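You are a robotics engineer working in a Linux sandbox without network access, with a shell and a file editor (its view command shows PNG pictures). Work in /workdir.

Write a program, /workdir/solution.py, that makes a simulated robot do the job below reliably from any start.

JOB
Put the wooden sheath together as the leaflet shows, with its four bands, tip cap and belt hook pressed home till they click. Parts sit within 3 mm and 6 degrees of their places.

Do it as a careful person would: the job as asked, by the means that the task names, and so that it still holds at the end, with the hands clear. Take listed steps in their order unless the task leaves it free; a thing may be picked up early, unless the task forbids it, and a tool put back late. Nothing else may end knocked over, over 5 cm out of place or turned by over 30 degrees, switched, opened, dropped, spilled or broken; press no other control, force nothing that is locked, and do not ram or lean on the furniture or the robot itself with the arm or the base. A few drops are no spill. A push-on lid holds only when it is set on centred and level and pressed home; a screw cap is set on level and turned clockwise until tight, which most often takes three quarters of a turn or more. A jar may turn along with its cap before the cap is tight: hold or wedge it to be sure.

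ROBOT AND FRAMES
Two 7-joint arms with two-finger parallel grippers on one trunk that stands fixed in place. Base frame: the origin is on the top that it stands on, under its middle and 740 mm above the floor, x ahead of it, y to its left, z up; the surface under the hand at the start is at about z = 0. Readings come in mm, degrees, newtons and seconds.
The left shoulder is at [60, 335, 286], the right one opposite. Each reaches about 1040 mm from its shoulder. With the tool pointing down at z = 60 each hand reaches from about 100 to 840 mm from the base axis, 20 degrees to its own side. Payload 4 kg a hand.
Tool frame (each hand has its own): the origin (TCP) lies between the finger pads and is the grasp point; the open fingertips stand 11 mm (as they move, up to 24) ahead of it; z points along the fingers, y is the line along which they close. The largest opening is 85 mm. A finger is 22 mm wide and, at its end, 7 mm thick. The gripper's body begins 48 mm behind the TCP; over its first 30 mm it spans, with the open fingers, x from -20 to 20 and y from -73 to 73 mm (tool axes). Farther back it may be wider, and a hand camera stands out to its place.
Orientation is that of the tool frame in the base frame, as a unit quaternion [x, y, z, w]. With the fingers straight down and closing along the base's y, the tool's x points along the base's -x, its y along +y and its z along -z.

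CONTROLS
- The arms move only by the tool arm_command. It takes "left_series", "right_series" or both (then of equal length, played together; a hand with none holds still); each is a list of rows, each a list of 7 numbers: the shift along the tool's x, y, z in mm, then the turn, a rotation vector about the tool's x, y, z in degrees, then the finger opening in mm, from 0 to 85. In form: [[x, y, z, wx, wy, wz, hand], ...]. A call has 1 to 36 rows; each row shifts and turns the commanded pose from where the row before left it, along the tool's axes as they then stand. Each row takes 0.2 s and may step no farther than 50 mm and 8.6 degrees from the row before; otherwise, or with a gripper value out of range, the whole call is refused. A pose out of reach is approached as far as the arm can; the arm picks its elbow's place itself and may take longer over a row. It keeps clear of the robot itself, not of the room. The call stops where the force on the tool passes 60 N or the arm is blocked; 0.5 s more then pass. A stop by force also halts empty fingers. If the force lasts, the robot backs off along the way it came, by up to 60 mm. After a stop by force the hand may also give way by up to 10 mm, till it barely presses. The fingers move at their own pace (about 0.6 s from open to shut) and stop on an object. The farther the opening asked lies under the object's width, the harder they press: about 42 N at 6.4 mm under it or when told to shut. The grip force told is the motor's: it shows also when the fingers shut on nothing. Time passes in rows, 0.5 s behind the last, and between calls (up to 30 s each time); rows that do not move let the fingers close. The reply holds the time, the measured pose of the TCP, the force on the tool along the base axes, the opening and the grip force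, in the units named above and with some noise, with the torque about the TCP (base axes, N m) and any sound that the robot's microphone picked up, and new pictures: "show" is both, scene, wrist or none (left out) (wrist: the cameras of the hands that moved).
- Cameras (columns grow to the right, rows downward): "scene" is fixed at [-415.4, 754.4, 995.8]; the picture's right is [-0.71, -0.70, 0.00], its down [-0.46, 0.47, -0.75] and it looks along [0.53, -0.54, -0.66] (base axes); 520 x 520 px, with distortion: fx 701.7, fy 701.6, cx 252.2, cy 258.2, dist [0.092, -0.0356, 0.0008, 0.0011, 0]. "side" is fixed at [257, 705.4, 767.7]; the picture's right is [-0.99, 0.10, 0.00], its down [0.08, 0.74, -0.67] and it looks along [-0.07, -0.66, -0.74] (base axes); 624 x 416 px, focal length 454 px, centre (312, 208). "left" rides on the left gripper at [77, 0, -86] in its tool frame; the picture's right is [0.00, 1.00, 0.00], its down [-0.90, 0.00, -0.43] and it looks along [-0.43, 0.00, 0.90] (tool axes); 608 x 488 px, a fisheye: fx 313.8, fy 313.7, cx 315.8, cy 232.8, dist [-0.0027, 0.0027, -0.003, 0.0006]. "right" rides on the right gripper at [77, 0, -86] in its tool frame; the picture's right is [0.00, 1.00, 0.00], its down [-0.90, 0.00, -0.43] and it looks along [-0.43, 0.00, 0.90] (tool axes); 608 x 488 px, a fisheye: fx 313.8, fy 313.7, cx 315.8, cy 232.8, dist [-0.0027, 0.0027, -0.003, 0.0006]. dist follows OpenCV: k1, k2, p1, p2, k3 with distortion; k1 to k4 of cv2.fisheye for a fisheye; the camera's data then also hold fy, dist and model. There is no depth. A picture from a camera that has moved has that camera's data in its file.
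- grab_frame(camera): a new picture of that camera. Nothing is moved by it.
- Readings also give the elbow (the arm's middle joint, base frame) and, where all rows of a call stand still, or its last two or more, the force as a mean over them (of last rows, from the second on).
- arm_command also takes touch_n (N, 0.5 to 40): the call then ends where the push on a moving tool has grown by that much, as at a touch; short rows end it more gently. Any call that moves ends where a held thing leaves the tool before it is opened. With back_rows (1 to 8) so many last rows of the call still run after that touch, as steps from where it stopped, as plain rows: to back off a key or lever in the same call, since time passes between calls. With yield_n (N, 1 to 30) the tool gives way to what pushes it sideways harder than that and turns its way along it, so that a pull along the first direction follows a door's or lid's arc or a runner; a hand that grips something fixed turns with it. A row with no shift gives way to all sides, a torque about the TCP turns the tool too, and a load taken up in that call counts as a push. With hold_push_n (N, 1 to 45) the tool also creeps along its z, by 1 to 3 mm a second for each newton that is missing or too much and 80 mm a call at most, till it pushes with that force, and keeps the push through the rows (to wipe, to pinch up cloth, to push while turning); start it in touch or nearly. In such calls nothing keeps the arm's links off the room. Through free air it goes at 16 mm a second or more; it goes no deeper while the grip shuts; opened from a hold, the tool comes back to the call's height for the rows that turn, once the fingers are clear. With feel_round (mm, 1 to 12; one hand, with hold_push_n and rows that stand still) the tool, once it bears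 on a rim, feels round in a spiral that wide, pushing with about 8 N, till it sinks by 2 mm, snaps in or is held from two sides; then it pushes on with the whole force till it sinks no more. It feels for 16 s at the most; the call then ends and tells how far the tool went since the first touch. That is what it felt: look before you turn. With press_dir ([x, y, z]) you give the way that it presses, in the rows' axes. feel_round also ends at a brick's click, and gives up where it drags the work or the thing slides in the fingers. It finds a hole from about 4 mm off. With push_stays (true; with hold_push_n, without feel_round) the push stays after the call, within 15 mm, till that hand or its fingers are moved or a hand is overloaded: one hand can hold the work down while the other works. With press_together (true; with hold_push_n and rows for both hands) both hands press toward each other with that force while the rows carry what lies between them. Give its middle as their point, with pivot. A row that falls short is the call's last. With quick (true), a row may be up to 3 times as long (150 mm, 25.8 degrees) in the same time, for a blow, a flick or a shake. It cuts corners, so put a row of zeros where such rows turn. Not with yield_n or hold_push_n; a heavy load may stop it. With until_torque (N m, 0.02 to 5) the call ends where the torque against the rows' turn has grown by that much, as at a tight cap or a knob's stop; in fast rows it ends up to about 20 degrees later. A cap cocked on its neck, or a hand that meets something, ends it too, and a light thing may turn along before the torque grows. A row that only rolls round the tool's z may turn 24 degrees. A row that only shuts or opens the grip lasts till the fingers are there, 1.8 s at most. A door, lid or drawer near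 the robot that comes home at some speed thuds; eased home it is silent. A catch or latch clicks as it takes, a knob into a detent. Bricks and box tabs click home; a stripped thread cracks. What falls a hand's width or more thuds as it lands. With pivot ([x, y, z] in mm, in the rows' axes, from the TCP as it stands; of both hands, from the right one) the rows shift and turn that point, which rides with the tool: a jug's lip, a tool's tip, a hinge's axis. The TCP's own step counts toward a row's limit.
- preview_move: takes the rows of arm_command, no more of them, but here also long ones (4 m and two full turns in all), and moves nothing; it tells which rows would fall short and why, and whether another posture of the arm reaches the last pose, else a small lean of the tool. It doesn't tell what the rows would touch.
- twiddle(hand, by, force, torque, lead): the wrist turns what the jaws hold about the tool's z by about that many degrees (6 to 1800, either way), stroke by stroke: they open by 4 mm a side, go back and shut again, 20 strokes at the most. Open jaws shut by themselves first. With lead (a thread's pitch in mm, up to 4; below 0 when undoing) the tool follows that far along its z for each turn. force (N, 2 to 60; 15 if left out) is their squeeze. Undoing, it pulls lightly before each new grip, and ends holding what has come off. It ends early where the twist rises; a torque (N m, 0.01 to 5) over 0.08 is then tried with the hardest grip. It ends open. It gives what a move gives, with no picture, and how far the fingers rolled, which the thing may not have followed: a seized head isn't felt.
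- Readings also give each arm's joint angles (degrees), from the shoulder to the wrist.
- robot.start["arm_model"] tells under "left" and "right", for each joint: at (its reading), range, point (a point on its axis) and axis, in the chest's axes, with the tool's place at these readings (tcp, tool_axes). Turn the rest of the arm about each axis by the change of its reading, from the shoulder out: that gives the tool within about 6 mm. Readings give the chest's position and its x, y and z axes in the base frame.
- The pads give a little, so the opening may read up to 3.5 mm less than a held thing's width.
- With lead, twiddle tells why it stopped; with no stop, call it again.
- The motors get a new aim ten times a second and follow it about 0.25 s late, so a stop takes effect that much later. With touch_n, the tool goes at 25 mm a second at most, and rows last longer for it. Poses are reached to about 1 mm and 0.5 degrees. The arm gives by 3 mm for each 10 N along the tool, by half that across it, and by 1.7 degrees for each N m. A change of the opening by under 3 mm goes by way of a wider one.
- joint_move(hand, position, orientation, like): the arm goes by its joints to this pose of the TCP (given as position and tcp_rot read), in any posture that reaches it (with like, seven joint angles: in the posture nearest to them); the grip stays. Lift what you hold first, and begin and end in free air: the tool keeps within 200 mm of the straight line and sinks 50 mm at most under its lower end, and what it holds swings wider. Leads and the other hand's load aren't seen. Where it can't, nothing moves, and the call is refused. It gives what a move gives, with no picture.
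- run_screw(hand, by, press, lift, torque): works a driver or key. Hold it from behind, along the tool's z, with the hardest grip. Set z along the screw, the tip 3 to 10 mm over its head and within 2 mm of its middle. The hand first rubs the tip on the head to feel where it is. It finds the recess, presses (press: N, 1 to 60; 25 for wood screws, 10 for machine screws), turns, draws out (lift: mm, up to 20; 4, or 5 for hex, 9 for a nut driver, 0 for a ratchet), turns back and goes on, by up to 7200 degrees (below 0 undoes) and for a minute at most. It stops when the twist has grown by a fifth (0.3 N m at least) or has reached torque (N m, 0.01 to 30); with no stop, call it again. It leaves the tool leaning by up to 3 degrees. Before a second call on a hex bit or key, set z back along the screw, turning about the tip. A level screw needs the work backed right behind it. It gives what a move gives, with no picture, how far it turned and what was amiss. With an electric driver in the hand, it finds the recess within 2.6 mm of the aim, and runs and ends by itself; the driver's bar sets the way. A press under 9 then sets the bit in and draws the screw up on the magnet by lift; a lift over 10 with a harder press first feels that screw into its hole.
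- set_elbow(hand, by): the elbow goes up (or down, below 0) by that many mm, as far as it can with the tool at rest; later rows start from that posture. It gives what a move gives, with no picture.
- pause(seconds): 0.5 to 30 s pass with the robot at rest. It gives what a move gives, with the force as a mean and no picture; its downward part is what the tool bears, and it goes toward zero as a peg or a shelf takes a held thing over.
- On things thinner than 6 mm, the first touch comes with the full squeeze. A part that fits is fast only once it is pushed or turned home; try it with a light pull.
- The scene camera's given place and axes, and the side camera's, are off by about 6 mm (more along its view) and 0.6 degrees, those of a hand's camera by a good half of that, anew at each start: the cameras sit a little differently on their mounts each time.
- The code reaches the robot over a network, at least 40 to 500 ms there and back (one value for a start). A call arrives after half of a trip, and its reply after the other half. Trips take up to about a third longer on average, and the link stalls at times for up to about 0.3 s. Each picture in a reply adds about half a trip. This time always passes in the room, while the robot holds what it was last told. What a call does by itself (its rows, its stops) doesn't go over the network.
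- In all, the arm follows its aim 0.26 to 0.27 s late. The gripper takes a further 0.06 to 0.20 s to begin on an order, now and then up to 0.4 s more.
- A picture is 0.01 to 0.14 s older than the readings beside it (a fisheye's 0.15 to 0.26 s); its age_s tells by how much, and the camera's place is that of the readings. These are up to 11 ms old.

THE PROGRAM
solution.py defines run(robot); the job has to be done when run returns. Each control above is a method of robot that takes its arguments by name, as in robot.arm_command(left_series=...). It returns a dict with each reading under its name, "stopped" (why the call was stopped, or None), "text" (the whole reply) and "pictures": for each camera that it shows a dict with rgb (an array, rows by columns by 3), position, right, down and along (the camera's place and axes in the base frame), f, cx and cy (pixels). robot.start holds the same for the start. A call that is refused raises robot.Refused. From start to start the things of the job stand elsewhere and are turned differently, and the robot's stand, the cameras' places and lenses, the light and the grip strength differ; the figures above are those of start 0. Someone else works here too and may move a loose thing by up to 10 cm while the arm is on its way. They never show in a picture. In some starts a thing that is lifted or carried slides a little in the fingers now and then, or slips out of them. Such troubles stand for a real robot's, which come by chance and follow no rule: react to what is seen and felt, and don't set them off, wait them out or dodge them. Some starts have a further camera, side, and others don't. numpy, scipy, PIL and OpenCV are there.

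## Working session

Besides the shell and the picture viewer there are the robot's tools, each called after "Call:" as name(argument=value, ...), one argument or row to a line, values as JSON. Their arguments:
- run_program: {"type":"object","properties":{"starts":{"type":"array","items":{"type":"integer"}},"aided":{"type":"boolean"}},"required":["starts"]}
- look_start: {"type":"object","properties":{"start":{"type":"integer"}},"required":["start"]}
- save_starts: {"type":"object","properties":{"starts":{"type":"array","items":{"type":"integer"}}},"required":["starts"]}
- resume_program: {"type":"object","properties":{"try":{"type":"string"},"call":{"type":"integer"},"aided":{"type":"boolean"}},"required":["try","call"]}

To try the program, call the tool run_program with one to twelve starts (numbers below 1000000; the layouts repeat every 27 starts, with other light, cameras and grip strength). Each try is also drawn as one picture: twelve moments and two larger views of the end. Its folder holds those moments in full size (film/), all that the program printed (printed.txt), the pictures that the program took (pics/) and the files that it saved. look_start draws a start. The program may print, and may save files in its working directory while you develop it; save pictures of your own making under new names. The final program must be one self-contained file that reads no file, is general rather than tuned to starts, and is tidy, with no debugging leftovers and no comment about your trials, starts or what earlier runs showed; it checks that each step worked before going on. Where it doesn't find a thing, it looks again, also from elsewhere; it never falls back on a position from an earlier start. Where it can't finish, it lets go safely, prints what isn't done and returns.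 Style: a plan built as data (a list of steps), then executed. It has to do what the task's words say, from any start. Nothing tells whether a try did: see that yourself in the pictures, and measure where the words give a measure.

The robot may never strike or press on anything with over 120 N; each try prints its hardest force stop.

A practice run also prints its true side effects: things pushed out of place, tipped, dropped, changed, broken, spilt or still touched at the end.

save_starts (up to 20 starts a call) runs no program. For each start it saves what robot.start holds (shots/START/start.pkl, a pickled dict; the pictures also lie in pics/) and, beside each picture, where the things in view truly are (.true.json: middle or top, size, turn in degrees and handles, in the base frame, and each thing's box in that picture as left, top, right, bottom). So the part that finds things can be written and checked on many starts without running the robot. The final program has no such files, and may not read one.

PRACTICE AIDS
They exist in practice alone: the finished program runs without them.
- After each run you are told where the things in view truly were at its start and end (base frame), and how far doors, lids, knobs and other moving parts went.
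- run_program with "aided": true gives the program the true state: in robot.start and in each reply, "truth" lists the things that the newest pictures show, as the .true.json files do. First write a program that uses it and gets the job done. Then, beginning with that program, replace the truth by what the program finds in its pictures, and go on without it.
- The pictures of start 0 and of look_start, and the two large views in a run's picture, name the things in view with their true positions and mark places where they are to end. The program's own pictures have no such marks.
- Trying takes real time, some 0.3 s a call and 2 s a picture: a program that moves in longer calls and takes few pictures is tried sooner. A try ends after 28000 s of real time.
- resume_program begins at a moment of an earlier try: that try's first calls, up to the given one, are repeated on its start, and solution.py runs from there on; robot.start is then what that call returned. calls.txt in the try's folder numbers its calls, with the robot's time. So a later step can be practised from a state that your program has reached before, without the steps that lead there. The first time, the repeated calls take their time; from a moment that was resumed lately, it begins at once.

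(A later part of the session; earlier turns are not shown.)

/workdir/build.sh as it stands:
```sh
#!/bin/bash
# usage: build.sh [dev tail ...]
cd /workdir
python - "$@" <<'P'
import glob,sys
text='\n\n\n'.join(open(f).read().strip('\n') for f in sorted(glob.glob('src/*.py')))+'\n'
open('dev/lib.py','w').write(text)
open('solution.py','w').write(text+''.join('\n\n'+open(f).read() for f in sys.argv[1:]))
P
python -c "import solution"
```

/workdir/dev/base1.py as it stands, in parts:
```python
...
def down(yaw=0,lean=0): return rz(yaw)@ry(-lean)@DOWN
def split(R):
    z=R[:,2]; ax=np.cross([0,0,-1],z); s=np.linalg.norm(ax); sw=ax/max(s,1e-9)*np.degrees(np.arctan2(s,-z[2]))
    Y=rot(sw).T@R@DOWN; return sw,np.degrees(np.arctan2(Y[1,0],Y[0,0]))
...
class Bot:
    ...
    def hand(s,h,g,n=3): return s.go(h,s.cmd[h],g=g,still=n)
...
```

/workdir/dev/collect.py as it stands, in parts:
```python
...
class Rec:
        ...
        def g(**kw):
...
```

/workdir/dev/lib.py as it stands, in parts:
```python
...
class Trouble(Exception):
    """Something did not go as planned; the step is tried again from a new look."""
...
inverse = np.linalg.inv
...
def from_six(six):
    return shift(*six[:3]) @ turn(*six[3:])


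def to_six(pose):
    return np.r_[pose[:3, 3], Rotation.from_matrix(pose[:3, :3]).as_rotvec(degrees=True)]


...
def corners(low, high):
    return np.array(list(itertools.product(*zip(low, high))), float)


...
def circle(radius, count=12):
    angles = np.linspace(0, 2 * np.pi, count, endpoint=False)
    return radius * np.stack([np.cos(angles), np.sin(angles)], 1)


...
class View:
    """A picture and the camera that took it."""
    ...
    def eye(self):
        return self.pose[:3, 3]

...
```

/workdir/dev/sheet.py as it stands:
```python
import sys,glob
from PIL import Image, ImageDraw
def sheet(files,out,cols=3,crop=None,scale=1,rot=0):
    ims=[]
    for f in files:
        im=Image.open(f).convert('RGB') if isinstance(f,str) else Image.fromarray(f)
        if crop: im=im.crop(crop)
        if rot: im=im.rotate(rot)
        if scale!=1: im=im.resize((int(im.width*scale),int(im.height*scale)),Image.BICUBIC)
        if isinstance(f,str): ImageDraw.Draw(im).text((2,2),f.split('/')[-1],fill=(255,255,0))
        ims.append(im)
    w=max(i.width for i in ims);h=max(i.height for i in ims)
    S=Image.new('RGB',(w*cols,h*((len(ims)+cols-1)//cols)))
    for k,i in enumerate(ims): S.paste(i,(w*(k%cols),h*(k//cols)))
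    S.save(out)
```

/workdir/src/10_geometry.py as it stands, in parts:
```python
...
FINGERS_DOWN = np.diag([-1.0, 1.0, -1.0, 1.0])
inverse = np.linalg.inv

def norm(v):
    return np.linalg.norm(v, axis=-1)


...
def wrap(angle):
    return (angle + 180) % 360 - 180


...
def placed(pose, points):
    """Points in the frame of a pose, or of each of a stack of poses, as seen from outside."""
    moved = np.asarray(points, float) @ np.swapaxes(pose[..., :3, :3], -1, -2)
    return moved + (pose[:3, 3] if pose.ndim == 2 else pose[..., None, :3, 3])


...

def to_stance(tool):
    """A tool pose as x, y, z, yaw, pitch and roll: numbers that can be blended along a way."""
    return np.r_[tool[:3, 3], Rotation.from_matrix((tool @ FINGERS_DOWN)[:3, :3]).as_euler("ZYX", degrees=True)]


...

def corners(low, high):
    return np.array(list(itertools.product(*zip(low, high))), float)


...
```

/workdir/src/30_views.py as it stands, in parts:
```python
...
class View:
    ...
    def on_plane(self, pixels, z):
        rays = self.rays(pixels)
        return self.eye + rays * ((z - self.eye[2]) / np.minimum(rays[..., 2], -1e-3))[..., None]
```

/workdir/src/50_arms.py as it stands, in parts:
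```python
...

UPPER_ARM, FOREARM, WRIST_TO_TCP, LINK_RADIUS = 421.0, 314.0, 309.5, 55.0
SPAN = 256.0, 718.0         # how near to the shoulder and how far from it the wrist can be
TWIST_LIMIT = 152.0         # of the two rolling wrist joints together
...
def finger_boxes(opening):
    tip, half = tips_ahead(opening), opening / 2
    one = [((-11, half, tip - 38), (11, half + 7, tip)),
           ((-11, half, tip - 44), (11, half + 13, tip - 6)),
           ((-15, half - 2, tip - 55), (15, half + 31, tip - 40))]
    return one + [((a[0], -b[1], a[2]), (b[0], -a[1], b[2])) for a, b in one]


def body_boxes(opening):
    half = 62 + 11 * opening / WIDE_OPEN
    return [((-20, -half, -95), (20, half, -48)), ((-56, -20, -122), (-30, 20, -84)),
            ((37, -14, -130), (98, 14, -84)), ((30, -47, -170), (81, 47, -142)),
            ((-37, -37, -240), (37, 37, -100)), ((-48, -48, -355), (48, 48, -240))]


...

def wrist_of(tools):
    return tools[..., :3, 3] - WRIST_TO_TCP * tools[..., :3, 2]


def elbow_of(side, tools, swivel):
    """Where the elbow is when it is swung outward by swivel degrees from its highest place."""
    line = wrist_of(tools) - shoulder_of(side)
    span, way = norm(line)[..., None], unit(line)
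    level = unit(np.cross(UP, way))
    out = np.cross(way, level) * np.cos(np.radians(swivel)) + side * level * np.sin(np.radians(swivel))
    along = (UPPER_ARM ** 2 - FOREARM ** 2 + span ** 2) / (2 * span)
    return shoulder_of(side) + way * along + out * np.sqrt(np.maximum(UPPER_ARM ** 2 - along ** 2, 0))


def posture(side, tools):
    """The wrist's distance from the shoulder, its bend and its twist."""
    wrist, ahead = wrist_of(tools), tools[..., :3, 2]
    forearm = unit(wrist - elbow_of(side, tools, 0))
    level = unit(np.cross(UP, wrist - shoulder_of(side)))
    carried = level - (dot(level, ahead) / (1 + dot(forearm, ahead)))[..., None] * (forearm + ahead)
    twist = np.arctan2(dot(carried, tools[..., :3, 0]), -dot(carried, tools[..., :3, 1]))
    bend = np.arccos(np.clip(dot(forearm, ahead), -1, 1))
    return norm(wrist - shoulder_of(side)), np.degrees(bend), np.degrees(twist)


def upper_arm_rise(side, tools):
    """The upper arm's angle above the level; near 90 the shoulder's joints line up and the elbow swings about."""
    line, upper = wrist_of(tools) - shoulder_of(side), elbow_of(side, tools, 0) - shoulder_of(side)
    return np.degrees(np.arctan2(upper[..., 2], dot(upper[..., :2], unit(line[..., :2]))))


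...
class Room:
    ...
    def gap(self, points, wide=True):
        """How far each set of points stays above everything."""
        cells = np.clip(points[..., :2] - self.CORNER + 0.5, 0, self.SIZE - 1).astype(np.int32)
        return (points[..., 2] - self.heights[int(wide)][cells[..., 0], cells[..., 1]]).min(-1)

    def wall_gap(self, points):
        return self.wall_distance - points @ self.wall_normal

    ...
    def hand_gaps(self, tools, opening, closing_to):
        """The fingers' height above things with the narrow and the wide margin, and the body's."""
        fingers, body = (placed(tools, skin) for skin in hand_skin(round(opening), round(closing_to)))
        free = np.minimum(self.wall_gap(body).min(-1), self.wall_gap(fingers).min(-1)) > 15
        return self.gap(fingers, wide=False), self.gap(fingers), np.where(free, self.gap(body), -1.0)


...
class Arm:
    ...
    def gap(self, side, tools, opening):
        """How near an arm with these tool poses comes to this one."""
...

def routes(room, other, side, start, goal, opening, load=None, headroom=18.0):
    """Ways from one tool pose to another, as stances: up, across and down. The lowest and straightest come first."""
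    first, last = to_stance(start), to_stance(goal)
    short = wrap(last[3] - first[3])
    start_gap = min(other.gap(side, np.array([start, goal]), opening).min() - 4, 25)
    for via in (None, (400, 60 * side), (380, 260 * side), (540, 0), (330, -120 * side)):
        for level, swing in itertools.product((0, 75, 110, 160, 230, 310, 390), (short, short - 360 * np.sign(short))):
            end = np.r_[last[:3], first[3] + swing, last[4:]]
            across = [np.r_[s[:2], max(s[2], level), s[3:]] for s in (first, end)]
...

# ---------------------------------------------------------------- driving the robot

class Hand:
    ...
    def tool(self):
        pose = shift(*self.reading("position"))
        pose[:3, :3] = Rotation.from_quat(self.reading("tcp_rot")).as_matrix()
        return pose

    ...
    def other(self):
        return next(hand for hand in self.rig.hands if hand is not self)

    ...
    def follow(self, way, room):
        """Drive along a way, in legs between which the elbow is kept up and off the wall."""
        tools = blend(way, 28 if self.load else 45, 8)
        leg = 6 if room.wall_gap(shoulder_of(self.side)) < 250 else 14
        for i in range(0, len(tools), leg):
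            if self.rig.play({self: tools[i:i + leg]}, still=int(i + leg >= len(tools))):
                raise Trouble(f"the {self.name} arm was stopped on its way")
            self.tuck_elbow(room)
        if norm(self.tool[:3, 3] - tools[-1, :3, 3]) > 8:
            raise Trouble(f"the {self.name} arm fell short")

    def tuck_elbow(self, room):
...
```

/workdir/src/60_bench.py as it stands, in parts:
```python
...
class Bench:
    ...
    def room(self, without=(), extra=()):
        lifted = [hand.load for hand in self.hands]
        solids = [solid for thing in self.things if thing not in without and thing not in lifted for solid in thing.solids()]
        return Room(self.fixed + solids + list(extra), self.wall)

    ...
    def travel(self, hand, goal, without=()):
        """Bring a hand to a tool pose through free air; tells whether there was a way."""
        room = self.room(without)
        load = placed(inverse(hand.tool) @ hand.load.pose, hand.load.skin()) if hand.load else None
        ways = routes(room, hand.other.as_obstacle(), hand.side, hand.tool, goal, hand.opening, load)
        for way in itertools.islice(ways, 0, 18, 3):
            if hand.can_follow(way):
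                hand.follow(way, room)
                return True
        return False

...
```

```bash
cd /workdir && python - <<'E'
s=open('src/10_geometry.py').read()
a=s.index('def to_stance'); b=s.index('def corners')
s=s[:a]+'''def wrist_of(tools):
    return tools[..., :3, 3] - WRIST_TO_TCP * tools[..., :3, 2]


def to_stance(tool):
    """A tool pose as numbers that blend well: the wrist's x and y, the TCP's z, then yaw, pitch and roll."""
    angles = Rotation.from_matrix((tool @ FINGERS_DOWN)[:3, :3]).as_euler("ZYX", degrees=True)
    return np.r_[wrist_of(tool)[:2], tool[2, 3], angles]


def from_stances(stances):
    tools = np.tile(np.eye(4), (len(stances), 1, 1))
    tools[:, :3, :3] = Rotation.from_euler("ZYX", stances[:, 3:], degrees=True).as_matrix() @ FINGERS_DOWN[:3, :3]
    tools[:, :3, 3] = stances[:, :3] + WRIST_TO_TCP * tools[:, :3, 2] * (1, 1, 0)
    return tools


def blend(stances, step, swing):
    """Tool poses along the legs between stances, about step mm and at most swing degrees apart."""
    out = []
    for a, b in zip(stances, stances[1:]):
        length = 12 * norm(np.diff(from_stances(np.linspace(a, b, 13))[:, :3, 3], axis=0)).max()
        count = int(np.ceil(max(length / step, np.abs(b[3:] - a[3:]).sum() / swing, 1e-3)))
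        out.append(np.linspace(a, b, count + 1)[1:])
    return from_stances(np.vstack(out))


'''+s[b:]
s=s.replace("inverse = np.linalg.inv","WRIST_TO_TCP = 309.5\ninverse = np.linalg.inv")
open('src/10_geometry.py','w').write(s)
s=open('src/50_arms.py').read()
s=s.replace("UPPER_ARM, FOREARM, WRIST_TO_TCP, LINK_RADIUS = 421.0, 314.0, 309.5, 55.0","UPPER_ARM, FOREARM, LINK_RADIUS = 421.0, 314.0, 55.0")
s=s.replace('''def wrist_of(tools):
    return tools[..., :3, 3] - WRIST_TO_TCP * tools[..., :3, 2]


''','')
a=s.index('def routes'); b=s.index('# ---------------------------------------------------------------- driving')
s=s[:a]+'''def sketch_ways(side, start, goal):
    """Ways from one tool pose to another, as stances: up, across and down. The lowest and straightest come first."""
    first, last = to_stance(start), to_stance(goal)
    short = wrap(last[3] - first[3])
    chance = np.random.default_rng(0)
    detours = [None, (400, 60 * side, 0.5), (420, 260 * side, 0.5), (540, 0, 0.5), (330, -100 * side, 0.5)]
    detours += [(chance.uniform(200, 600), side * chance.uniform(-200, 450), chance.uniform()) for _ in range(25)]
    for detour in detours:
        for level, swing in itertools.product((0, 75, 110, 160, 230, 310, 380), (short, short - 360 * np.sign(short))):
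            end = np.r_[last[:3], first[3] + swing, last[4:]]
            across = [np.r_[s[:2], max(s[2], level), s[3:]] for s in (first, end)]
            if detour:
                part_way = across[0] + (across[1] - across[0]) * detour[2]
                across.insert(1, np.r_[detour[:2], part_way[2:4], 0, 0])
            if level == 0 or level > min(first[2], last[2]):
                yield [first, *across, end]


def free_ways(room, other, side, start, goal, opening, load=None, headroom=18.0):
    """Those of the ways on which the arm stays in its range and clear of everything."""
    arm_gap = min(other.gap(side, np.array([start, goal]), opening).min() - 4, 25)
    for way in sketch_ways(side, start, goal):
        whole = np.vstack([[start], blend(way, 25, 8)])
        span, bend, twist = posture(side, whole)
        elbow_gap, rise = room.wall_gap(elbow_of(side, whole, 22)), upper_arm_rise(side, whole)
        limits = [(np.abs(twist), TWIST_LIMIT + 8), (-span, 4 - SPAN[0]), (span, SPAN[1] + 4), (bend, 112),
                  (-elbow_gap, -LINK_RADIUS), (rise, 83)]
        if np.abs(np.diff(twist)).max() > 90 or any(value.max() > max(limit, value[0] + 3) for value, limit in limits):
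            continue
        high = blend([way[1], *way[1:-1]], 14, 5)
        _, fingers, body = room.hand_gaps(high, opening, opening)
        if fingers.min() < headroom or body.min() < headroom / 2:
            continue
        if load is not None and room.gap(placed(high, load)).min() < headroom / 2:
            continue
        if other.gap(side, whole, opening).min() > arm_gap:
            yield way


'''+s[b:]
s=s.replace('''        if norm(self.tool[:3, 3] - tools[-1, :3, 3]) > 8:
            raise Trouble(f"the {self.name} arm fell short")
''','''            if norm(self.tool[:3, 3] - tools[i:i + leg][-1, :3, 3]) > 8:
                return False
        return True
''').replace('is kept up and off the wall."""','is kept up and off the wall; tells if it arrived."""')
open('src/50_arms.py','w').write(s)
s=open('src/60_bench.py').read()
s=s.replace("ways = routes(","ways = free_ways(").replace('''                hand.follow(way, room)
                return True
''','''                return hand.follow(way, room)
''')
open('src/60_bench.py','w').write(s)
E
./build.sh dev/collect.py; python dev/stub.py | awk '{print $1,$(NF-1),$NF}' | tr '\n' ' '
```

```text
0 [52, 52] 1 [60, 60] 2 [52, 52] 3 [52, 52] 4 [52, 52] 5 [52, 52] 6 [59, 59] 7 [52, 52] 8 [59, 59] 9 [59, 59] 10 [53, 53] 11 [59, 59] 12 [59, 59] 13 [52, 52] 14 [59, 59] 15 [52, 52] 16 [59, 59] 17 [52, 52] 18 [52, 52] 19 [52, 52] 20 [59, 59] 21 [52, 52] 22 [52, 52] 23 [52, 52] 24 [52, 52] 25 [52, 52] 26 [59, 59] 
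```

Call:
run_program(
  starts=[6,9,14,15,18],
  aided=true,
)

```text
start 6: the program ran to its end; ended at 164 s after 132 calls; force stops 0; side effects: none; picture: runs/026_start6/film.png
truly, at the start (base frame, mm): sheath back middle [646.0, 81.0, 6.0], turned 168.0 degrees; carved sheath front middle [583.0, -53.0, 9.0], turned 175.0 degrees; sheath peg middle [570.0, 147.0, 8.0], turned 24.0 degrees; sheath peg middle [738.0, 147.0, 8.0], turned -166.0 degrees; sheath peg middle [832.0, 36.0, 3.0], turned 70.0 degrees; sheath peg middle [818.0, -68.0, 8.0], turned -76.0 degrees; brass band middle [291.0, 8.0, 16.0], turned -29.0 degrees; brass band middle [370.0, 124.0, 15.0], turned 142.0 degrees; brass band middle [256.0, 169.0, 14.0], turned 177.0 degrees; brass band middle [347.0, -76.0, 13.0], turned 97.0 degrees; brass tip cap middle [180.0, 101.0, 12.0], turned 16.0 degrees; belt hook middle [640.0, 200.0, 14.0], turned 53.0 degrees; sheath leaflet middle [545.0, -254.0, 133.0], turned -171.0 degrees
truly, at the end (base frame, mm): sheath back middle [646.0, 81.0, 6.0], turned 168.0 degrees; carved sheath front middle [583.0, -53.0, 9.0], turned 175.0 degrees; sheath peg middle [570.0, 147.0, 8.0], turned 24.0 degrees; sheath peg middle [738.0, 147.0, 8.0], turned -166.0 degrees; sheath peg middle [832.0, 36.0, 3.0], turned 70.0 degrees; sheath peg middle [818.0, -68.0, 8.0], turned -76.0 degrees; brass band middle [291.0, 8.0, 16.0], turned -29.0 degrees; brass band middle [370.0, 124.0, 15.0], turned 142.0 degrees; brass band middle [256.0, 169.0, 14.0], turned 177.0 degrees; brass band middle [347.0, -76.0, 13.0], turned 97.0 degrees; brass tip cap middle [180.0, 101.0, 12.0], turned 16.0 degrees; belt hook middle [640.0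, 200.0, 14.0], turned 53.0 degrees; sheath leaflet middle [545.0, -254.0, 133.0], turned -171.0 degrees
wall [ 0. -1.  0.] 410
views 32 calls 64 elbow gap 115.89999999999998 tucks 1 0 {'E'}

start 9: the program ran to its end; ended at 176 s after 135 calls; force stops 0; side effects: none; picture: runs/026_start9/film.png
truly, at the start (base frame, mm): sheath back middle [612.0, 138.0, 6.0], turned 145.0 degrees; carved sheath front middle [675.0, -45.0, 9.0], turned 171.0 degrees; sheath peg middle [728.0, 67.0, 3.0], turned 113.0 degrees; sheath peg middle [851.0, 142.0, 8.0], turned 92.0 degrees; sheath peg middle [725.0, 98.0, 19.0], turned -16.0 degrees; sheath peg middle [870.0, -111.0, 8.0], turned -124.0 degrees; brass band middle [259.0, -19.0, 16.0], turned -7.0 degrees; brass band middle [401.0, 49.0, 15.0], turned 162.0 degrees; brass band middle [264.0, 80.0, 14.0], turned -158.0 degrees; brass band middle [374.0, -81.0, 13.0], turned 145.0 degrees; brass tip cap middle [177.0, 141.0, 12.0], turned -14.0 degrees; belt hook middle [770.0, 276.0, 14.0], turned 2.0 degrees; sheath leaflet middle [614.0, -245.0, 133.0], turned 180.0 degrees
truly, at the end (base frame, mm): sheath back middle [612.0, 138.0, 6.0], turned 145.0 degrees; carved sheath front middle [675.0, -45.0, 9.0], turned 171.0 degrees; sheath peg middle [728.0, 67.0, 3.0], turned 113.0 degrees; sheath peg middle [851.0, 142.0, 8.0], turned 92.0 degrees; sheath peg middle [725.0, 98.0, 19.0], turned -16.0 degrees; sheath peg middle [870.0, -111.0, 8.0], turned -124.0 degrees; brass band middle [259.0, -19.0, 16.0], turned -7.0 degrees; brass band middle [401.0, 49.0, 15.0], turned 162.0 degrees; brass band middle [264.0, 80.0, 14.0], turned -158.0 degrees; brass band middle [374.0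, -81.0, 13.0], turned 145.0 degrees; brass tip cap middle [177.0, 141.0, 12.0], turned -14.0 degrees; belt hook middle [770.0, 276.0, 14.0], turned 2.0 degrees; sheath leaflet middle [614.0, -245.0, 133.0], turned 180.0 degrees
wall [-0. -1.  0.] 410
views 32 calls 66 elbow gap 91.10000000000002 tucks 4 0 {'E'}

start 14: the program ran to its end; ended at 159 s after 138 calls; force stops 0; side effects: none; picture: runs/026_start14/film.png
truly, at the start (base frame, mm): sheath back middle [656.0, 57.0, 6.0], turned 178.0 degrees; carved sheath front middle [582.0, -66.0, 9.0], turned 179.0 degrees; sheath peg middle [556.0, 170.0, 8.0], turned 132.0 degrees; sheath peg middle [663.0, 85.0, 19.0], turned -133.0 degrees; sheath peg middle [916.0, 201.0, 8.0], turned 106.0 degrees; sheath peg middle [890.0, 107.0, 8.0], turned 22.0 degrees; brass band middle [409.0, 58.0, 16.0], turned 25.0 degrees; brass band middle [365.0, 179.0, 15.0], turned -172.0 degrees; brass band middle [276.0, 39.0, 14.0], turned 151.0 degrees; brass band middle [361.0, -81.0, 13.0], turned 132.0 degrees; brass tip cap middle [156.0, 95.0, 12.0], turned -28.0 degrees; belt hook middle [939.0, -61.0, 14.0], turned 131.0 degrees; sheath leaflet middle [577.0, -243.0, 133.0], turned 176.0 degrees
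truly, at the end (base frame, mm): sheath back middle [656.0, 57.0, 6.0], turned 178.0 degrees; carved sheath front middle [582.0, -66.0, 9.0], turned 179.0 degrees; sheath peg middle [556.0, 170.0, 8.0], turned 132.0 degrees; sheath peg middle [663.0, 85.0, 19.0], turned -133.0 degrees; sheath peg middle [916.0, 201.0, 8.0], turned 106.0 degrees; sheath peg middle [890.0, 107.0, 8.0], turned 22.0 degrees; brass band middle [409.0, 58.0, 16.0], turned 25.0 degrees; brass band middle [365.0, 179.0, 15.0], turned -172.0 degrees; brass band middle [276.0, 39.0, 14.0], turned 151.0 degrees; brass band middle [361.0, -81.0, 13.0], turned 132.0 degrees; brass tip cap middle [156.0, 95.0, 12.0], turned -28.0 degrees; belt hook middle [939.0, -61.0, 14.0], turned 131.0 degrees; sheath leaflet middle [577.0, -243.0, 133.0], turned 176.0 degrees
wall [-0. -1.  0.] 410
views 32 calls 69 elbow gap 71.60000000000002 tucks 2 0 {'E'}

start 15: the program ran to its end; ended at 235 s after 128 calls; force stops 0; side effects: none; picture: runs/026_start15/film.png
truly, at the start (base frame, mm): sheath back middle [245.0, -7.0, 6.0], turned -102.0 degrees; carved sheath front middle [347.0, -89.0, 9.0], turned -92.0 degrees; sheath peg middle [139.0, 4.0, 8.0], turned -169.0 degrees; sheath peg middle [117.0, 269.0, 8.0], turned -90.0 degrees; sheath peg middle [410.0, -93.0, 8.0], turned 80.0 degrees; brass band middle [393.0, -383.0, 16.0], turned 130.0 degrees; brass band middle [191.0, -258.0, 15.0], turned -78.0 degrees; brass band middle [150.0, -383.0, 14.0], turned -109.0 degrees; brass band middle [261.0, -237.0, 13.0], turned -148.0 degrees; brass tip cap middle [137.0, -481.0, 12.0], turned 106.0 degrees; belt hook middle [60.0, 85.0, 14.0], turned -149.0 degrees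; sheath leaflet middle [567.0, 13.0, 133.0], turned -80.0 degrees
truly, at the end (base frame, mm): sheath back middle [216.0, -48.0, 6.0], turned -25.0 degrees; carved sheath front middle [347.0, -89.0, 9.0], turned -92.0 degrees; sheath peg middle [139.0, 4.0, 8.0], turned -169.0 degrees; sheath peg middle [380.0, 196.0, 8.0], turned 11.0 degrees; sheath peg middle [117.0, 269.0, 8.0], turned -90.0 degrees; sheath peg middle [410.0, -93.0, 8.0], turned 80.0 degrees; brass band middle [393.0, -383.0, 16.0], turned 130.0 degrees; brass band middle [191.0, -258.0, 15.0], turned -78.0 degrees; brass band middle [150.0, -383.0, 14.0], turned -109.0 degrees; brass band middle [261.0, -237.0, 13.0], turned -148.0 degrees; brass tip cap middle [137.0, -481.0, 12.0], turned 106.0 degrees; belt hook middle [60.0, 85.0, 14.0], turned -149.0 degrees; sheath leaflet middle [567.0, 13.0, 133.0], turned -80.0 degrees
wall [1. 0. 0.] 710
views 32 calls 59 elbow gap 306.1922209060188 tucks 6 0 {'E'}

start 18: the program ran to its end; ended at 195 s after 133 calls; force stops 0; side effects: none; picture: runs/026_start18/film.png
truly, at the start (base frame, mm): sheath back middle [223.0, -23.0, 6.0], turned -104.0 degrees; carved sheath front middle [342.0, -41.0, 9.0], turned -96.0 degrees; sheath peg middle [383.0, 157.0, 8.0], turned 2.0 degrees; sheath peg middle [153.0, -86.0, 8.0], turned 88.0 degrees; sheath peg middle [227.0, 153.0, 3.0], turned -13.0 degrees; sheath peg middle [254.0, 78.0, 8.0], turned 160.0 degrees; brass band middle [359.0, -387.0, 16.0], turned 108.0 degrees; brass band middle [84.0, -214.0, 15.0], turned -60.0 degrees; brass band middle [159.0, -277.0, 14.0], turned -118.0 degrees; brass band middle [339.0, -296.0, 13.0], turned -107.0 degrees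; brass tip cap middle [295.0, -442.0, 12.0], turned 113.0 degrees; belt hook middle [126.0, 32.0, 14.0], turned 149.0 degrees; sheath leaflet middle [545.0, -121.0, 133.0], turned -93.0 degrees
truly, at the end (base frame, mm): sheath back middle [223.0, -23.0, 6.0], turned -104.0 degrees; carved sheath front middle [342.0, -41.0, 9.0], turned -96.0 degrees; sheath peg middle [383.0, 157.0, 8.0], turned 2.0 degrees; sheath peg middle [153.0, -86.0, 8.0], turned 88.0 degrees; sheath peg middle [227.0, 153.0, 3.0], turned -13.0 degrees; sheath peg middle [254.0, 78.0, 8.0], turned 160.0 degrees; brass band middle [359.0, -387.0, 16.0], turned 108.0 degrees; brass band middle [84.0, -214.0, 15.0], turned -60.0 degrees; brass band middle [159.0, -277.0, 14.0], turned -118.0 degrees; brass band middle [339.0, -296.0, 13.0], turned -107.0 degrees; brass tip cap middle [295.0, -442.0, 12.0], turned 113.0 degrees; belt hook middle [126.0, 32.0, 14.0], turned 149.0 degrees; sheath leaflet middle [545.0, -121.0, 133.0], turned -93.0 degrees
wall [1. 0. 0.] 662
views 32 calls 63 elbow gap 243.3686410574325 tucks 5 0 {'E'}
```

```bash
cd /workdir && cat > dev/ds.py <<'E'
import sys,pickle,glob; sys.path.insert(0,'/workdir/dev')
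from lib import *
from sheet import sheet
np.set_printoptions(suppress=True,linewidth=170,precision=2)
class FH:
    def __init__(s,name): s.name=name; s.mount=np.eye(4); s.side=1 if name=='left' else -1
SETS={}
for f in sorted(glob.glob('/workdir/runs/02[4-6]_start*/data.pkl')):
    n=int(f.split('start')[1].split('/')[0])
    import os
    if os.path.getsize(f)>2e7: SETS[n]=f
def load(n,cal=True):
    D=pickle.load(open(SETS[n],'rb')); H={h:FH(h) for h in('left','right')}; V=[]
    for l in D['log']:
        h=H[l['hand']]; h.tool=l['tool']; h.width=l['w']; v=View(l['pic'],h); v.tag=l['tag']; V.append(v)
    if cal and os.path.exists('/workdir/dev/mounts.pkl'):
        M=pickle.load(open('/workdir/dev/mounts.pkl','rb'))
        for h in H: H[h].mount=M[n][h]
    return V,D['truth'],D['start'],H
E
python -c "
import sys; sys.path.insert(0,'dev')
from ds import *
print(sorted(SETS))
V,T,S,H=load(15 if 15 in SETS else 5); print([v.tag for v in V])
sheet([v.rgb for v in V[:12]],'pics/a.png',4,scale=.75)"
```

```text
[0, 1, 3, 4, 5, 6, 7, 8, 9, 10, 11, 12, 13, 14, 15, 18]
['high', 'high', 'high', 'high', 'high', 'high', 'high', 'high', 'back', 'front', 'plate', 'sheath peg', 'sheath peg', 'brass band', 'brass band', 'brass band', 'brass tip cap', 'brass band', 'sheath peg', 'belt hook', 'hook side', 'sheath peg', 'cal', 'cal', 'cal', 'cal', 'cal', 'cal', 'cal', 'cal', 'cal', 'cal']
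```

View /workdir/pics/a.png

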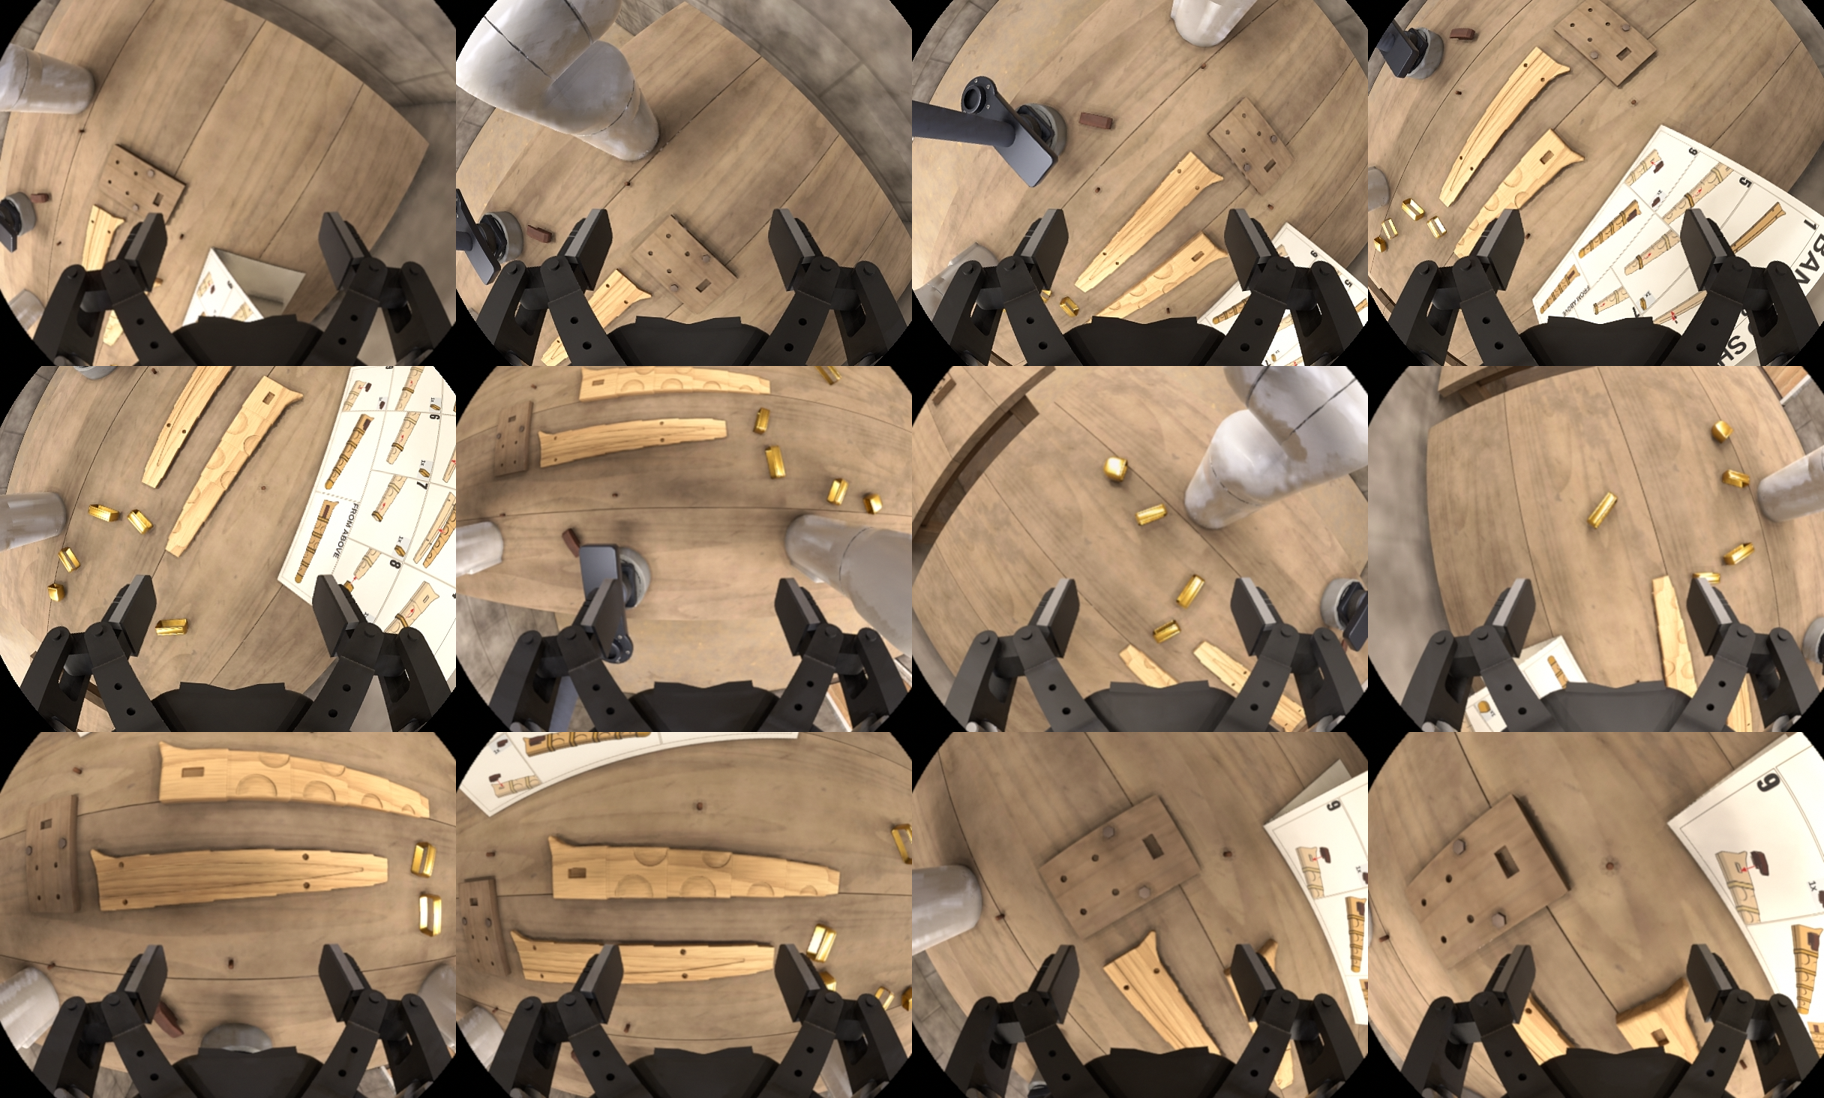

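```bash
cd /workdir && cat >> src/30_views.py <<'E'

    def shows(self, points):
        """Whether points are in the picture and not behind the hand's own fingers."""
        pixels = self.pixels(points)
        seen = ((pixels > 3) & (pixels < np.array(self.rgb.shape[1::-1]) - 4)).all(-1)
        if self.hand:
            seen &= norm((pixels - self.centre) / self.focal) < 0.97
            to_tool = inverse(self.tool)
            boxes = np.array(finger_boxes(self.opening) + body_boxes(self.opening)[:1])
            eye, ends = placed(to_tool, self.eye), placed(to_tool, points[seen])
            cuts = (boxes - eye) / (ends - eye + 1e-9)[:, None, None]
            enter, leave = cuts.min(2).max(-1), cuts.max(2).min(-1)
            seen[seen] = ~((enter < leave) & (enter > 0) & (enter < 0.995)).any(1)
        return seen

    def sample(self, image, points):
        """The values of an image of this view at a table of points."""
        return cv2.remap(image, self.pixels(points).astype(np.float32), None, cv2.INTER_LINEAR, borderMode=cv2.BORDER_REPLICATE)


def table_grid(middle, half, cell, z=0.0):
    steps = np.arange(-half, half + cell / 2, cell)
    return np.stack(np.meshgrid(middle[0] + steps, middle[1] + steps, [z], indexing="ij"), -1)[:, :, 0]


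def match_grain(views, middle, reach):
    """Pairs of pixels that show the same spot of the table's grain, each with a weight for either direction."""
    cell, half = 0.75, 22
    grid, maps, pairs = table_grid(middle, 190, cell), [], []
    for view in views:
        grain = view.sample(cv2.GaussianBlur(np.log(view.rgb.sum(2, dtype=np.float32) + 10), (0, 0), 0.7), grid)
        coarse = grid[::4, ::4]
        usable = view.shows(coarse) & (norm(coarse - view.eye) ** 2 / view.eye[2] < 450)
        usable = cv2.erode(usable.astype(np.uint8), np.ones((13, 13), np.uint8))
        maps.append((grain - cv2.GaussianBlur(grain, (0, 0), 5), usable))
    spots = range(half + reach, len(grid) - half - reach, 28)
    for (i, j), x, y in itertools.product(itertools.combinations(range(len(views)), 2), spots, spots):
        patch = maps[i][0][x - half:x + half + 1, y - half:y + half + 1]
        if not (maps[i][1][x // 4, y // 4] and maps[j][1][x // 4, y // 4]) or patch.std() > 0.05:
            continue
        wide = half + reach
        fit = cv2.matchTemplate(maps[j][0][x - wide:x + wide + 1, y - wide:y + wide + 1], patch, cv2.TM_CCOEFF_NORMED)
        a, b = np.unravel_index(fit.argmax(), fit.shape)
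        if fit[a, b] < 0.55 or min(a, b) == 0 or max(a, b) == 2 * reach:
            continue
        q = fit[a - 1:a + 2, b - 1:b + 2]
        cross = (q[2, 2] + q[0, 0] - q[0, 2] - q[2, 0]) / 4
        peak = -np.array([[q[2, 1] + q[0, 1] - 2 * q[1, 1], cross], [cross, q[1, 2] + q[1, 0] - 2 * q[1, 1]]])
        sharpness, axes = np.linalg.eigh(peak)
        if sharpness[0] > 0.002:
            off = np.array([a, b]) - reach + np.linalg.solve(peak, [q[2, 1] - q[0, 1], q[1, 2] - q[1, 0]]) / 2
            pairs.append((i, j, grid[x, y], grid[x, y] + np.r_[off * cell, 0], (axes * np.sqrt(10 * sharpness)).T))
    return pairs


def calibrate(hand, views, middle):
    """Find how a hand's camera sits from views of one spot of the table; gives the number of good matches."""
    six, good = np.zeros(6), 0
    for reach in (15, 6):
        pairs = match_grain(views, middle, reach)
        if len(pairs) < 20:
            break
        first, second, *spots, weights = map(np.array, zip(*pairs))
        which, spots = np.r_[first, second], np.vstack(spots)
        pixels = [view.pixels(spots[which == k]) for k, view in enumerate(views)]

        def misfit(trial):
            hand.mount = from_six(trial)
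            for k, view in enumerate(views):
                spots[which == k] = view.on_plane(pixels[k], 0.0)
            apart = spots[:len(pairs), :2] - spots[len(pairs):, :2]
            return np.r_[np.einsum("nij,nj->ni", weights, apart).ravel(), trial * (0.03, 0.03, 0.03, 0.2, 0.2, 0.2)]

        six = least_squares(misfit, six, loss="cauchy", f_scale=0.2, x_scale=[1, 1, 1, 0.3, 0.3, 0.3]).x
        good = int((norm(misfit(six)[:-6].reshape(-1, 2)) < 0.3).sum())
    return good
E
./build.sh && cat > dev/t2.py <<'E'
from ds import *
import time
M={}
for n in sorted(SETS):
    V,T,S,H=load(n,False); M[n]={}
    for h in H:
        vs=[v for v in V if v.tag=='cal' and v.hand.name==h]; mid=np.mean([v.on_plane(v.centre-[0,55],0) for v in vs],0); t=time.time()
        res=[]
        for sub in (vs[::2],vs[1:4],vs):
            H[h].mount=np.eye(4); g=calibrate(H[h],sub,mid); res.append(H[h].mount)
        P=inverse(vs[0].told)@vs[0].tool@[0,0,60,1]
        print(n,h[0],len(vs),g,to_six(H[h].mount),'subset diff',[((m-res[2])@P)[:3].round(1).tolist() for m in res[:2]],round(time.time()-t,1)); M[n][h]=H[h].mount
pickle.dump(M,open('dev/mounts.pkl','wb'))
E
python dev/t2.py
```

```text
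0 l 5 153 [ 2.44 -0.7  -0.83  0.4  -0.43  0.2 ] subset diff [[-6.7, -0.1, -0.9], [-0.2, -0.4, 0.8]] 7.0
0 r 5 206 [ 0.49 -0.39  1.21  0.2  -0.29 -0.1 ] subset diff [[-0.3, 0.2, -0.5], [-0.1, -0.2, 0.6]] 6.2
1 l 5 254 [ 1.75 -4.33  3.27 -0.19  0.23  0.17] subset diff [[3.4, -0.0, 0.3], [-0.1, 0.0, -0.3]] 6.5
1 r 5 226 [ 1.96  2.88 -2.59 -0.16  0.01  0.12] subset diff [[0.3, 0.3, -1.1], [-0.1, -0.1, -0.3]] 6.3
3 l 5 128 [-0.9  -0.61 17.1   0.08 -0.1   0.22] subset diff [[-8.5, -0.8, -2.8], [0.6, 0.2, -2.2]] 5.5
3 r 5 130 [ 2.57  2.3   5.46  0.46 -0.12 -0.14] subset diff [[0.1, 0.1, 0.2], [-0.1, -0.3, 1.0]] 4.8
4 l 5 197 [ 4.37  1.03  1.62 -0.4   0.18  0.3 ] subset diff [[0.5, 0.2, -0.6], [-0.0, -0.1, 0.5]] 5.1
4 r 5 61 [ 1.09 -0.3   5.87 -0.09 -0.01  0.02] subset diff [[-0.2, 0.1, 0.3], [0.3, -1.2, 4.9]] 5.2
5 l 5 179 [-0.05 -3.99  0.98  0.13 -0.02  0.6 ] subset diff [[3.2, -0.0, 0.2], [0.1, -0.2, 0.8]] 5.5
5 r 5 173 [ 2.38 -3.14  7.99  0.39 -0.59  0.16] subset diff [[-0.4, 0.1, 0.1], [0.0, -0.0, -0.2]] 4.6
6 l 5 325 [ 1.04  3.24 -6.68 -0.11 -0.38  0.15] subset diff [[-1.4, 0.1, 0.1], [-0.0, 0.1, -1.7]] 5.8
6 r 5 286 [-0.22 -1.27  3.56  0.04  0.21  0.22] subset diff [[-0.3, 0.1, 0.7], [0.3, -0.2, 0.6]] 5.5
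7 l 5 89 [ 0.63 -0.48  2.4  -0.56  0.09 -0.3 ] subset diff [[4.2, -0.0, -0.3], [0.2, -0.2, -0.2]] 4.4
7 r 5 102 [ 0.66 -0.29  4.71 -0.28  0.51 -0.65] subset diff [[-12.5, -0.8, -0.9], [0.1, -0.2, 3.7]] 5.2
8 l 5 283 [ 1.52 -2.22  7.15 -0.53  0.13 -0.15] subset diff [[2.0, -0.2, 0.3], [-0.1, -0.1, -0.4]] 5.4
8 r 5 108 [ 3.36  2.38  7.09 -0.03  0.56 -0.65] subset diff [[-30.5, -7.5, -3.6], [-0.2, 0.0, -0.5]] 4.9
9 l 5 315 [ 0.41  2.95  9.46  0.01  0.27 -0.46] subset diff [[8.8, -1.1, 0.1], [0.0, -0.3, 0.4]] 6.0
9 r 5 220 [ 0.15 -1.25 -1.77 -0.16  0.06  0.01] subset diff [[2.2, 0.1, 0.1], [0.0, -0.5, 2.8]] 6.4
10 l 5 158 [-0.31 -0.82  4.38 -0.06  0.24 -0.4 ] subset diff [[-0.2, 0.1, 0.1], [-0.1, -0.2, 0.1]] 4.1
10 r 5 129 [ 1.07 -1.32  2.04 -0.29  0.61 -0.3 ] subset diff [[-0.3, 0.1, 0.4], [-0.5, -0.2, 0.6]] 4.1
11 l 4 141 [ 0.86 -0.2  -1.59  0.15  0.25  0.3 ] subset diff [[0.0, -0.2, 0.6], [0.1, -0.1, 0.7]] 3.6
11 r 5 137 [ 1.57 -3.94  6.16  0.12 -0.58  0.32] subset diff [[3.2, -0.1, 0.5], [0.3, -0.8, 2.4]] 4.8
12 l 5 140 [ 0.22  1.33 -0.07 -0.24 -0.08  0.04] subset diff [[2.1, -0.0, 1.0], [-0.3, -0.5, 2.2]] 5.2
12 r 5 109 [-0.77 -1.75 -0.25 -0.39 -0.25  0.29] subset diff [[-6.0, -0.7, -0.1], [0.6, 0.4, -2.2]] 5.2
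13 l 5 114 [ 2.61 -2.55 -8.77  0.01 -0.23  0.26] subset diff [[2.2, 0.2, 0.1], [-0.1, -0.2, 0.7]] 4.8
13 r 5 44 [ 1.58 -3.8  -6.15 -0.32  0.37 -0.7 ] subset diff [[-0.1, 0.0, 1.8], [0.1, -1.0, 4.8]] 5.0
14 l 5 246 [-1.5  -0.9   1.68  0.32 -0.03  0.39] subset diff [[-11.7, -3.0, -1.3], [-0.3, -0.2, 0.3]] 5.4
14 r 5 195 [ 1.34  1.59  3.82 -0.18 -0.13  0.64] subset diff [[-14.1, -2.4, -0.4], [0.1, -0.3, 1.5]] 5.3
15 l 5 131 [-2.8  -0.67 -0.23 -0.08 -0.3   0.43] subset diff [[8.6, 0.2, 0.5], [0.3, -0.0, -1.6]] 4.8
15 r 5 120 [ 1.82  1.64  4.37 -0.15 -0.01  0.26] subset diff [[0.2, 0.1, -0.0], [-0.1, -0.1, -1.1]] 4.6
18 l 5 222 [-0.24 -1.58 -6.41 -0.08  0.21  0.26] subset diff [[0.3, 0.3, -1.2], [0.0, -0.1, 0.5]] 5.1
18 r 5 158 [-0.6  -0.73 -2.02  0.27  0.48 -0.4 ] subset diff [[-0.8, 0.1, 0.0], [-0.2, -0.1, -0.1]] 4.6
```

```bash
cd /workdir && cat > dev/t3.py <<'E'
from ds import *
ims=[]
for n,h in((3,'left'),(13,'left'),(9,'left'),(0,'right')):
    V,T,S,H=load(n); v=[v for v in V if v.tag=='cal' and v.hand.name==h][2]; k=5
    im=cv2.resize((255*(v.rgb/255.)**.6).astype(np.uint8),None,fx=k,fy=k,interpolation=cv2.INTER_CUBIC)
    for b in finger_boxes(85)[::3]:
        c=corners(*b)
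        for p,q in itertools.combinations(c,2):
            if (p!=q).sum()==1:
                for u in (v.pixels(placed(v.tool,np.linspace(p,q,14)))+.5)*k: cv2.circle(im,tuple(int(x) for x in u),1,(0,255,255),-1)
    ims.append(np.hstack([im[260*k:400*k,120*k:240*k],im[260*k:400*k,390*k:510*k]])[::1,::1]); print(v.opening)
sheet(ims,'pics/a.png',2,scale=.8)
E
python dev/t3.py
```

```text
85.4
85.1
85.1
85.2
```

View /workdir/pics/a.png

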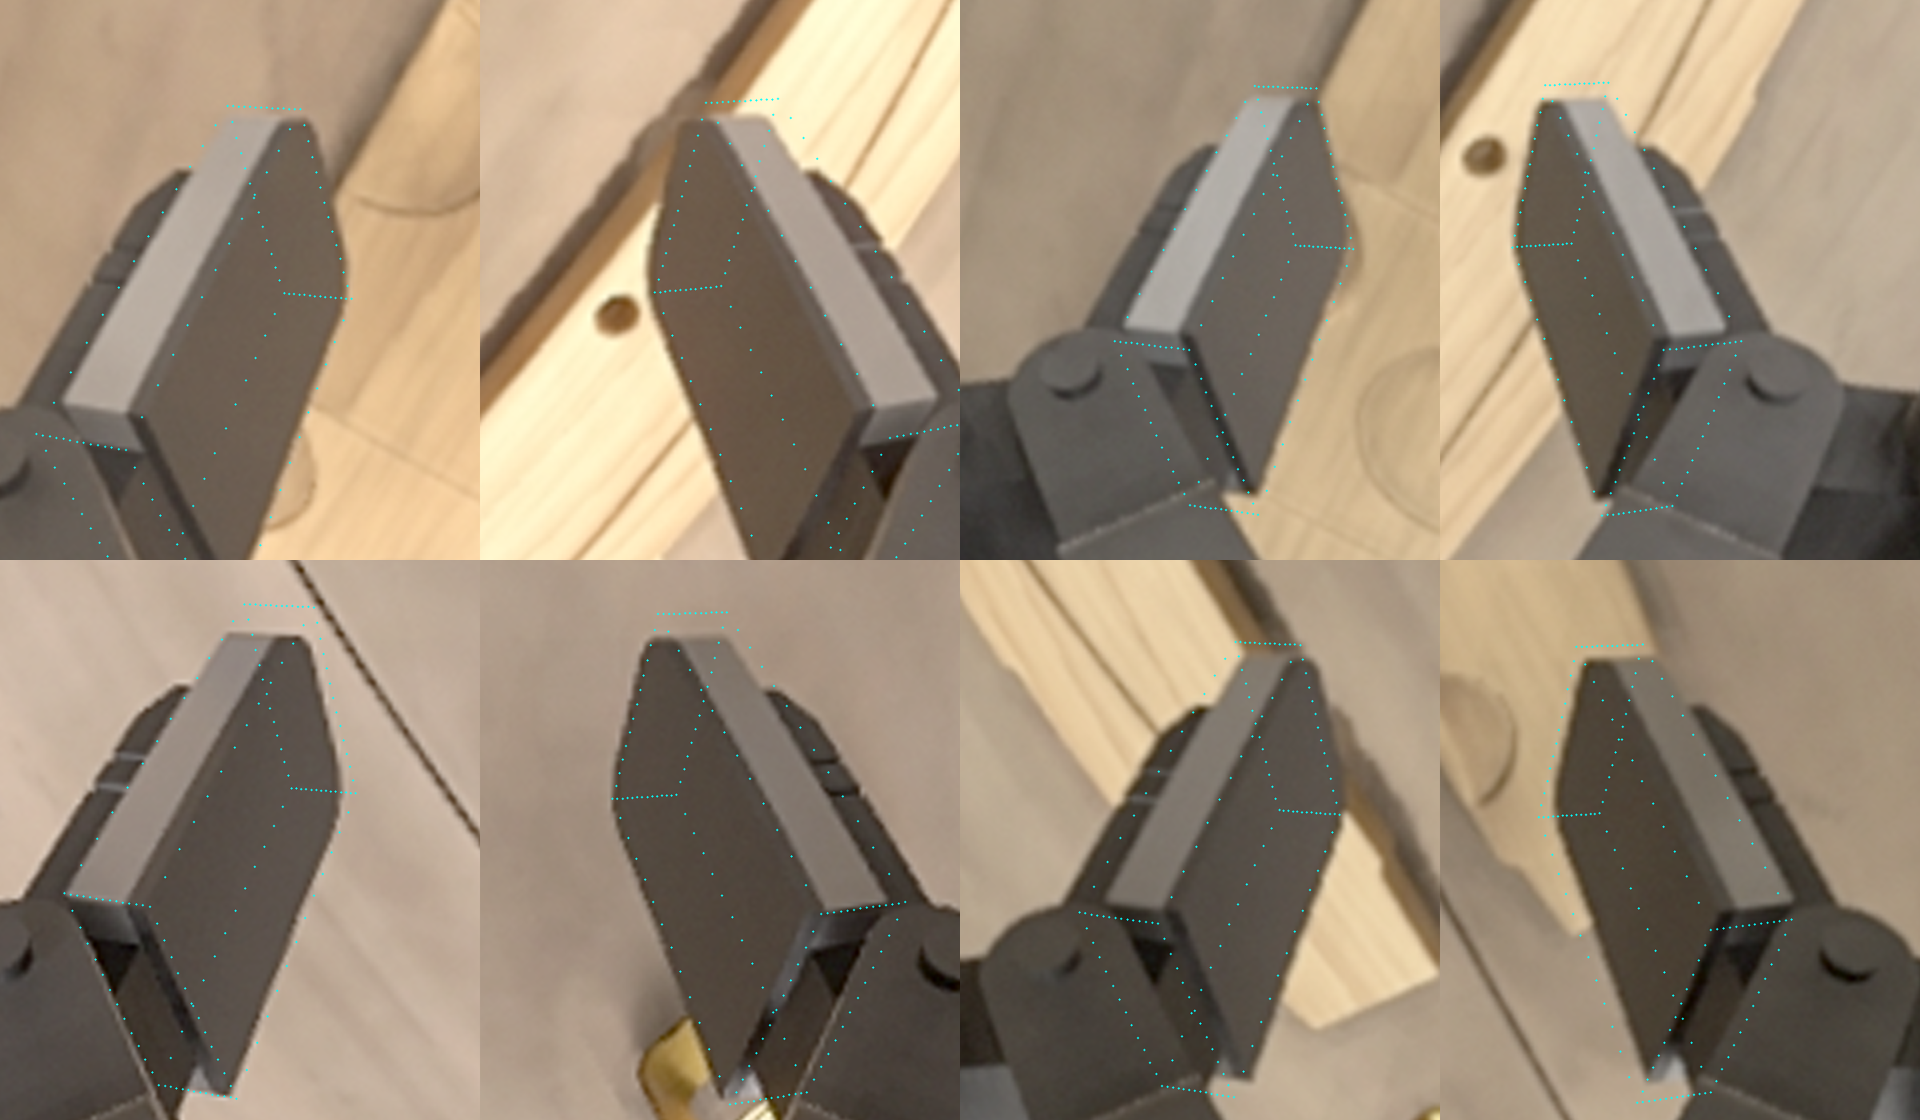

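```bash
cd /workdir && cat > dev/t4.py <<'E'
from ds import *
ims=[]
def feats(v,ref=None):
    c=np.log(cv2.GaussianBlur(v.rgb.astype(np.float32),(0,0),.8)+4); f=np.stack([c[...,0]-c[...,1],c[...,1]-c[...,2],c[...,1]],-1); return f
for n in (0,1,8,12,5,9):
    V,T,S,H=load(n); v=[v for v in V if v.tag=='back'][0]
    ref=np.median([np.median(feats(w)[20:260:3,100:500:3].reshape(-1,3),0) for w in V if w.hand is v.hand],0)
    print(n,ref,np.array([np.median(feats(w)[20:260:3,100:500:3,2]) for w in V if w.hand is v.hand]).round(1)[:14])
    f=feats(v)-ref; g=lambda x,s:np.repeat(np.clip(128+x*s,0,255).astype(np.uint8)[...,None],3,2)
    ims+=[v.rgb[:300],g(f[...,0],330)[:300],g(f[...,1],200)[:300]]
sheet(ims,'pics/a.png',3)
E
python dev/t4.py
```

```text
0 [0.22 0.25 4.9 ] [4.7 4.6 4.9 5.  5.  4.9 4.9 5.  4.9 4.7 4.9 4.9 4.8 4.8]
1 [0.18 0.29 5.03] [5.  5.1 5.  5.1 5.  5.1 5.  5.  5.  5.  5.  5.  5.  5. ]
8 [0.19 0.17 5.04] [4.7 4.8 5.1 5.1 5.  5.1 5.1 5.  5.1 5.2 4.8 5.  4.8 4.6]
12 [0.2  0.23 4.73] [4.7 4.8 4.8 4.7 4.8 4.9 4.7 4.7 4.7 4.7 4.7 4.6 4.6 4.7]
5 [0.2  0.23 5.01] [4.9 5.  5.1 5.1 5.  5.  5.  5.  5.1 5.  4.9 5.  4.9]
9 [0.18 0.18 4.91] [4.9 5.1 5.  4.9 5.  4.9 4.8 4.8 4.9 4.8 4.8 4.6 4.8 4.9]
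```

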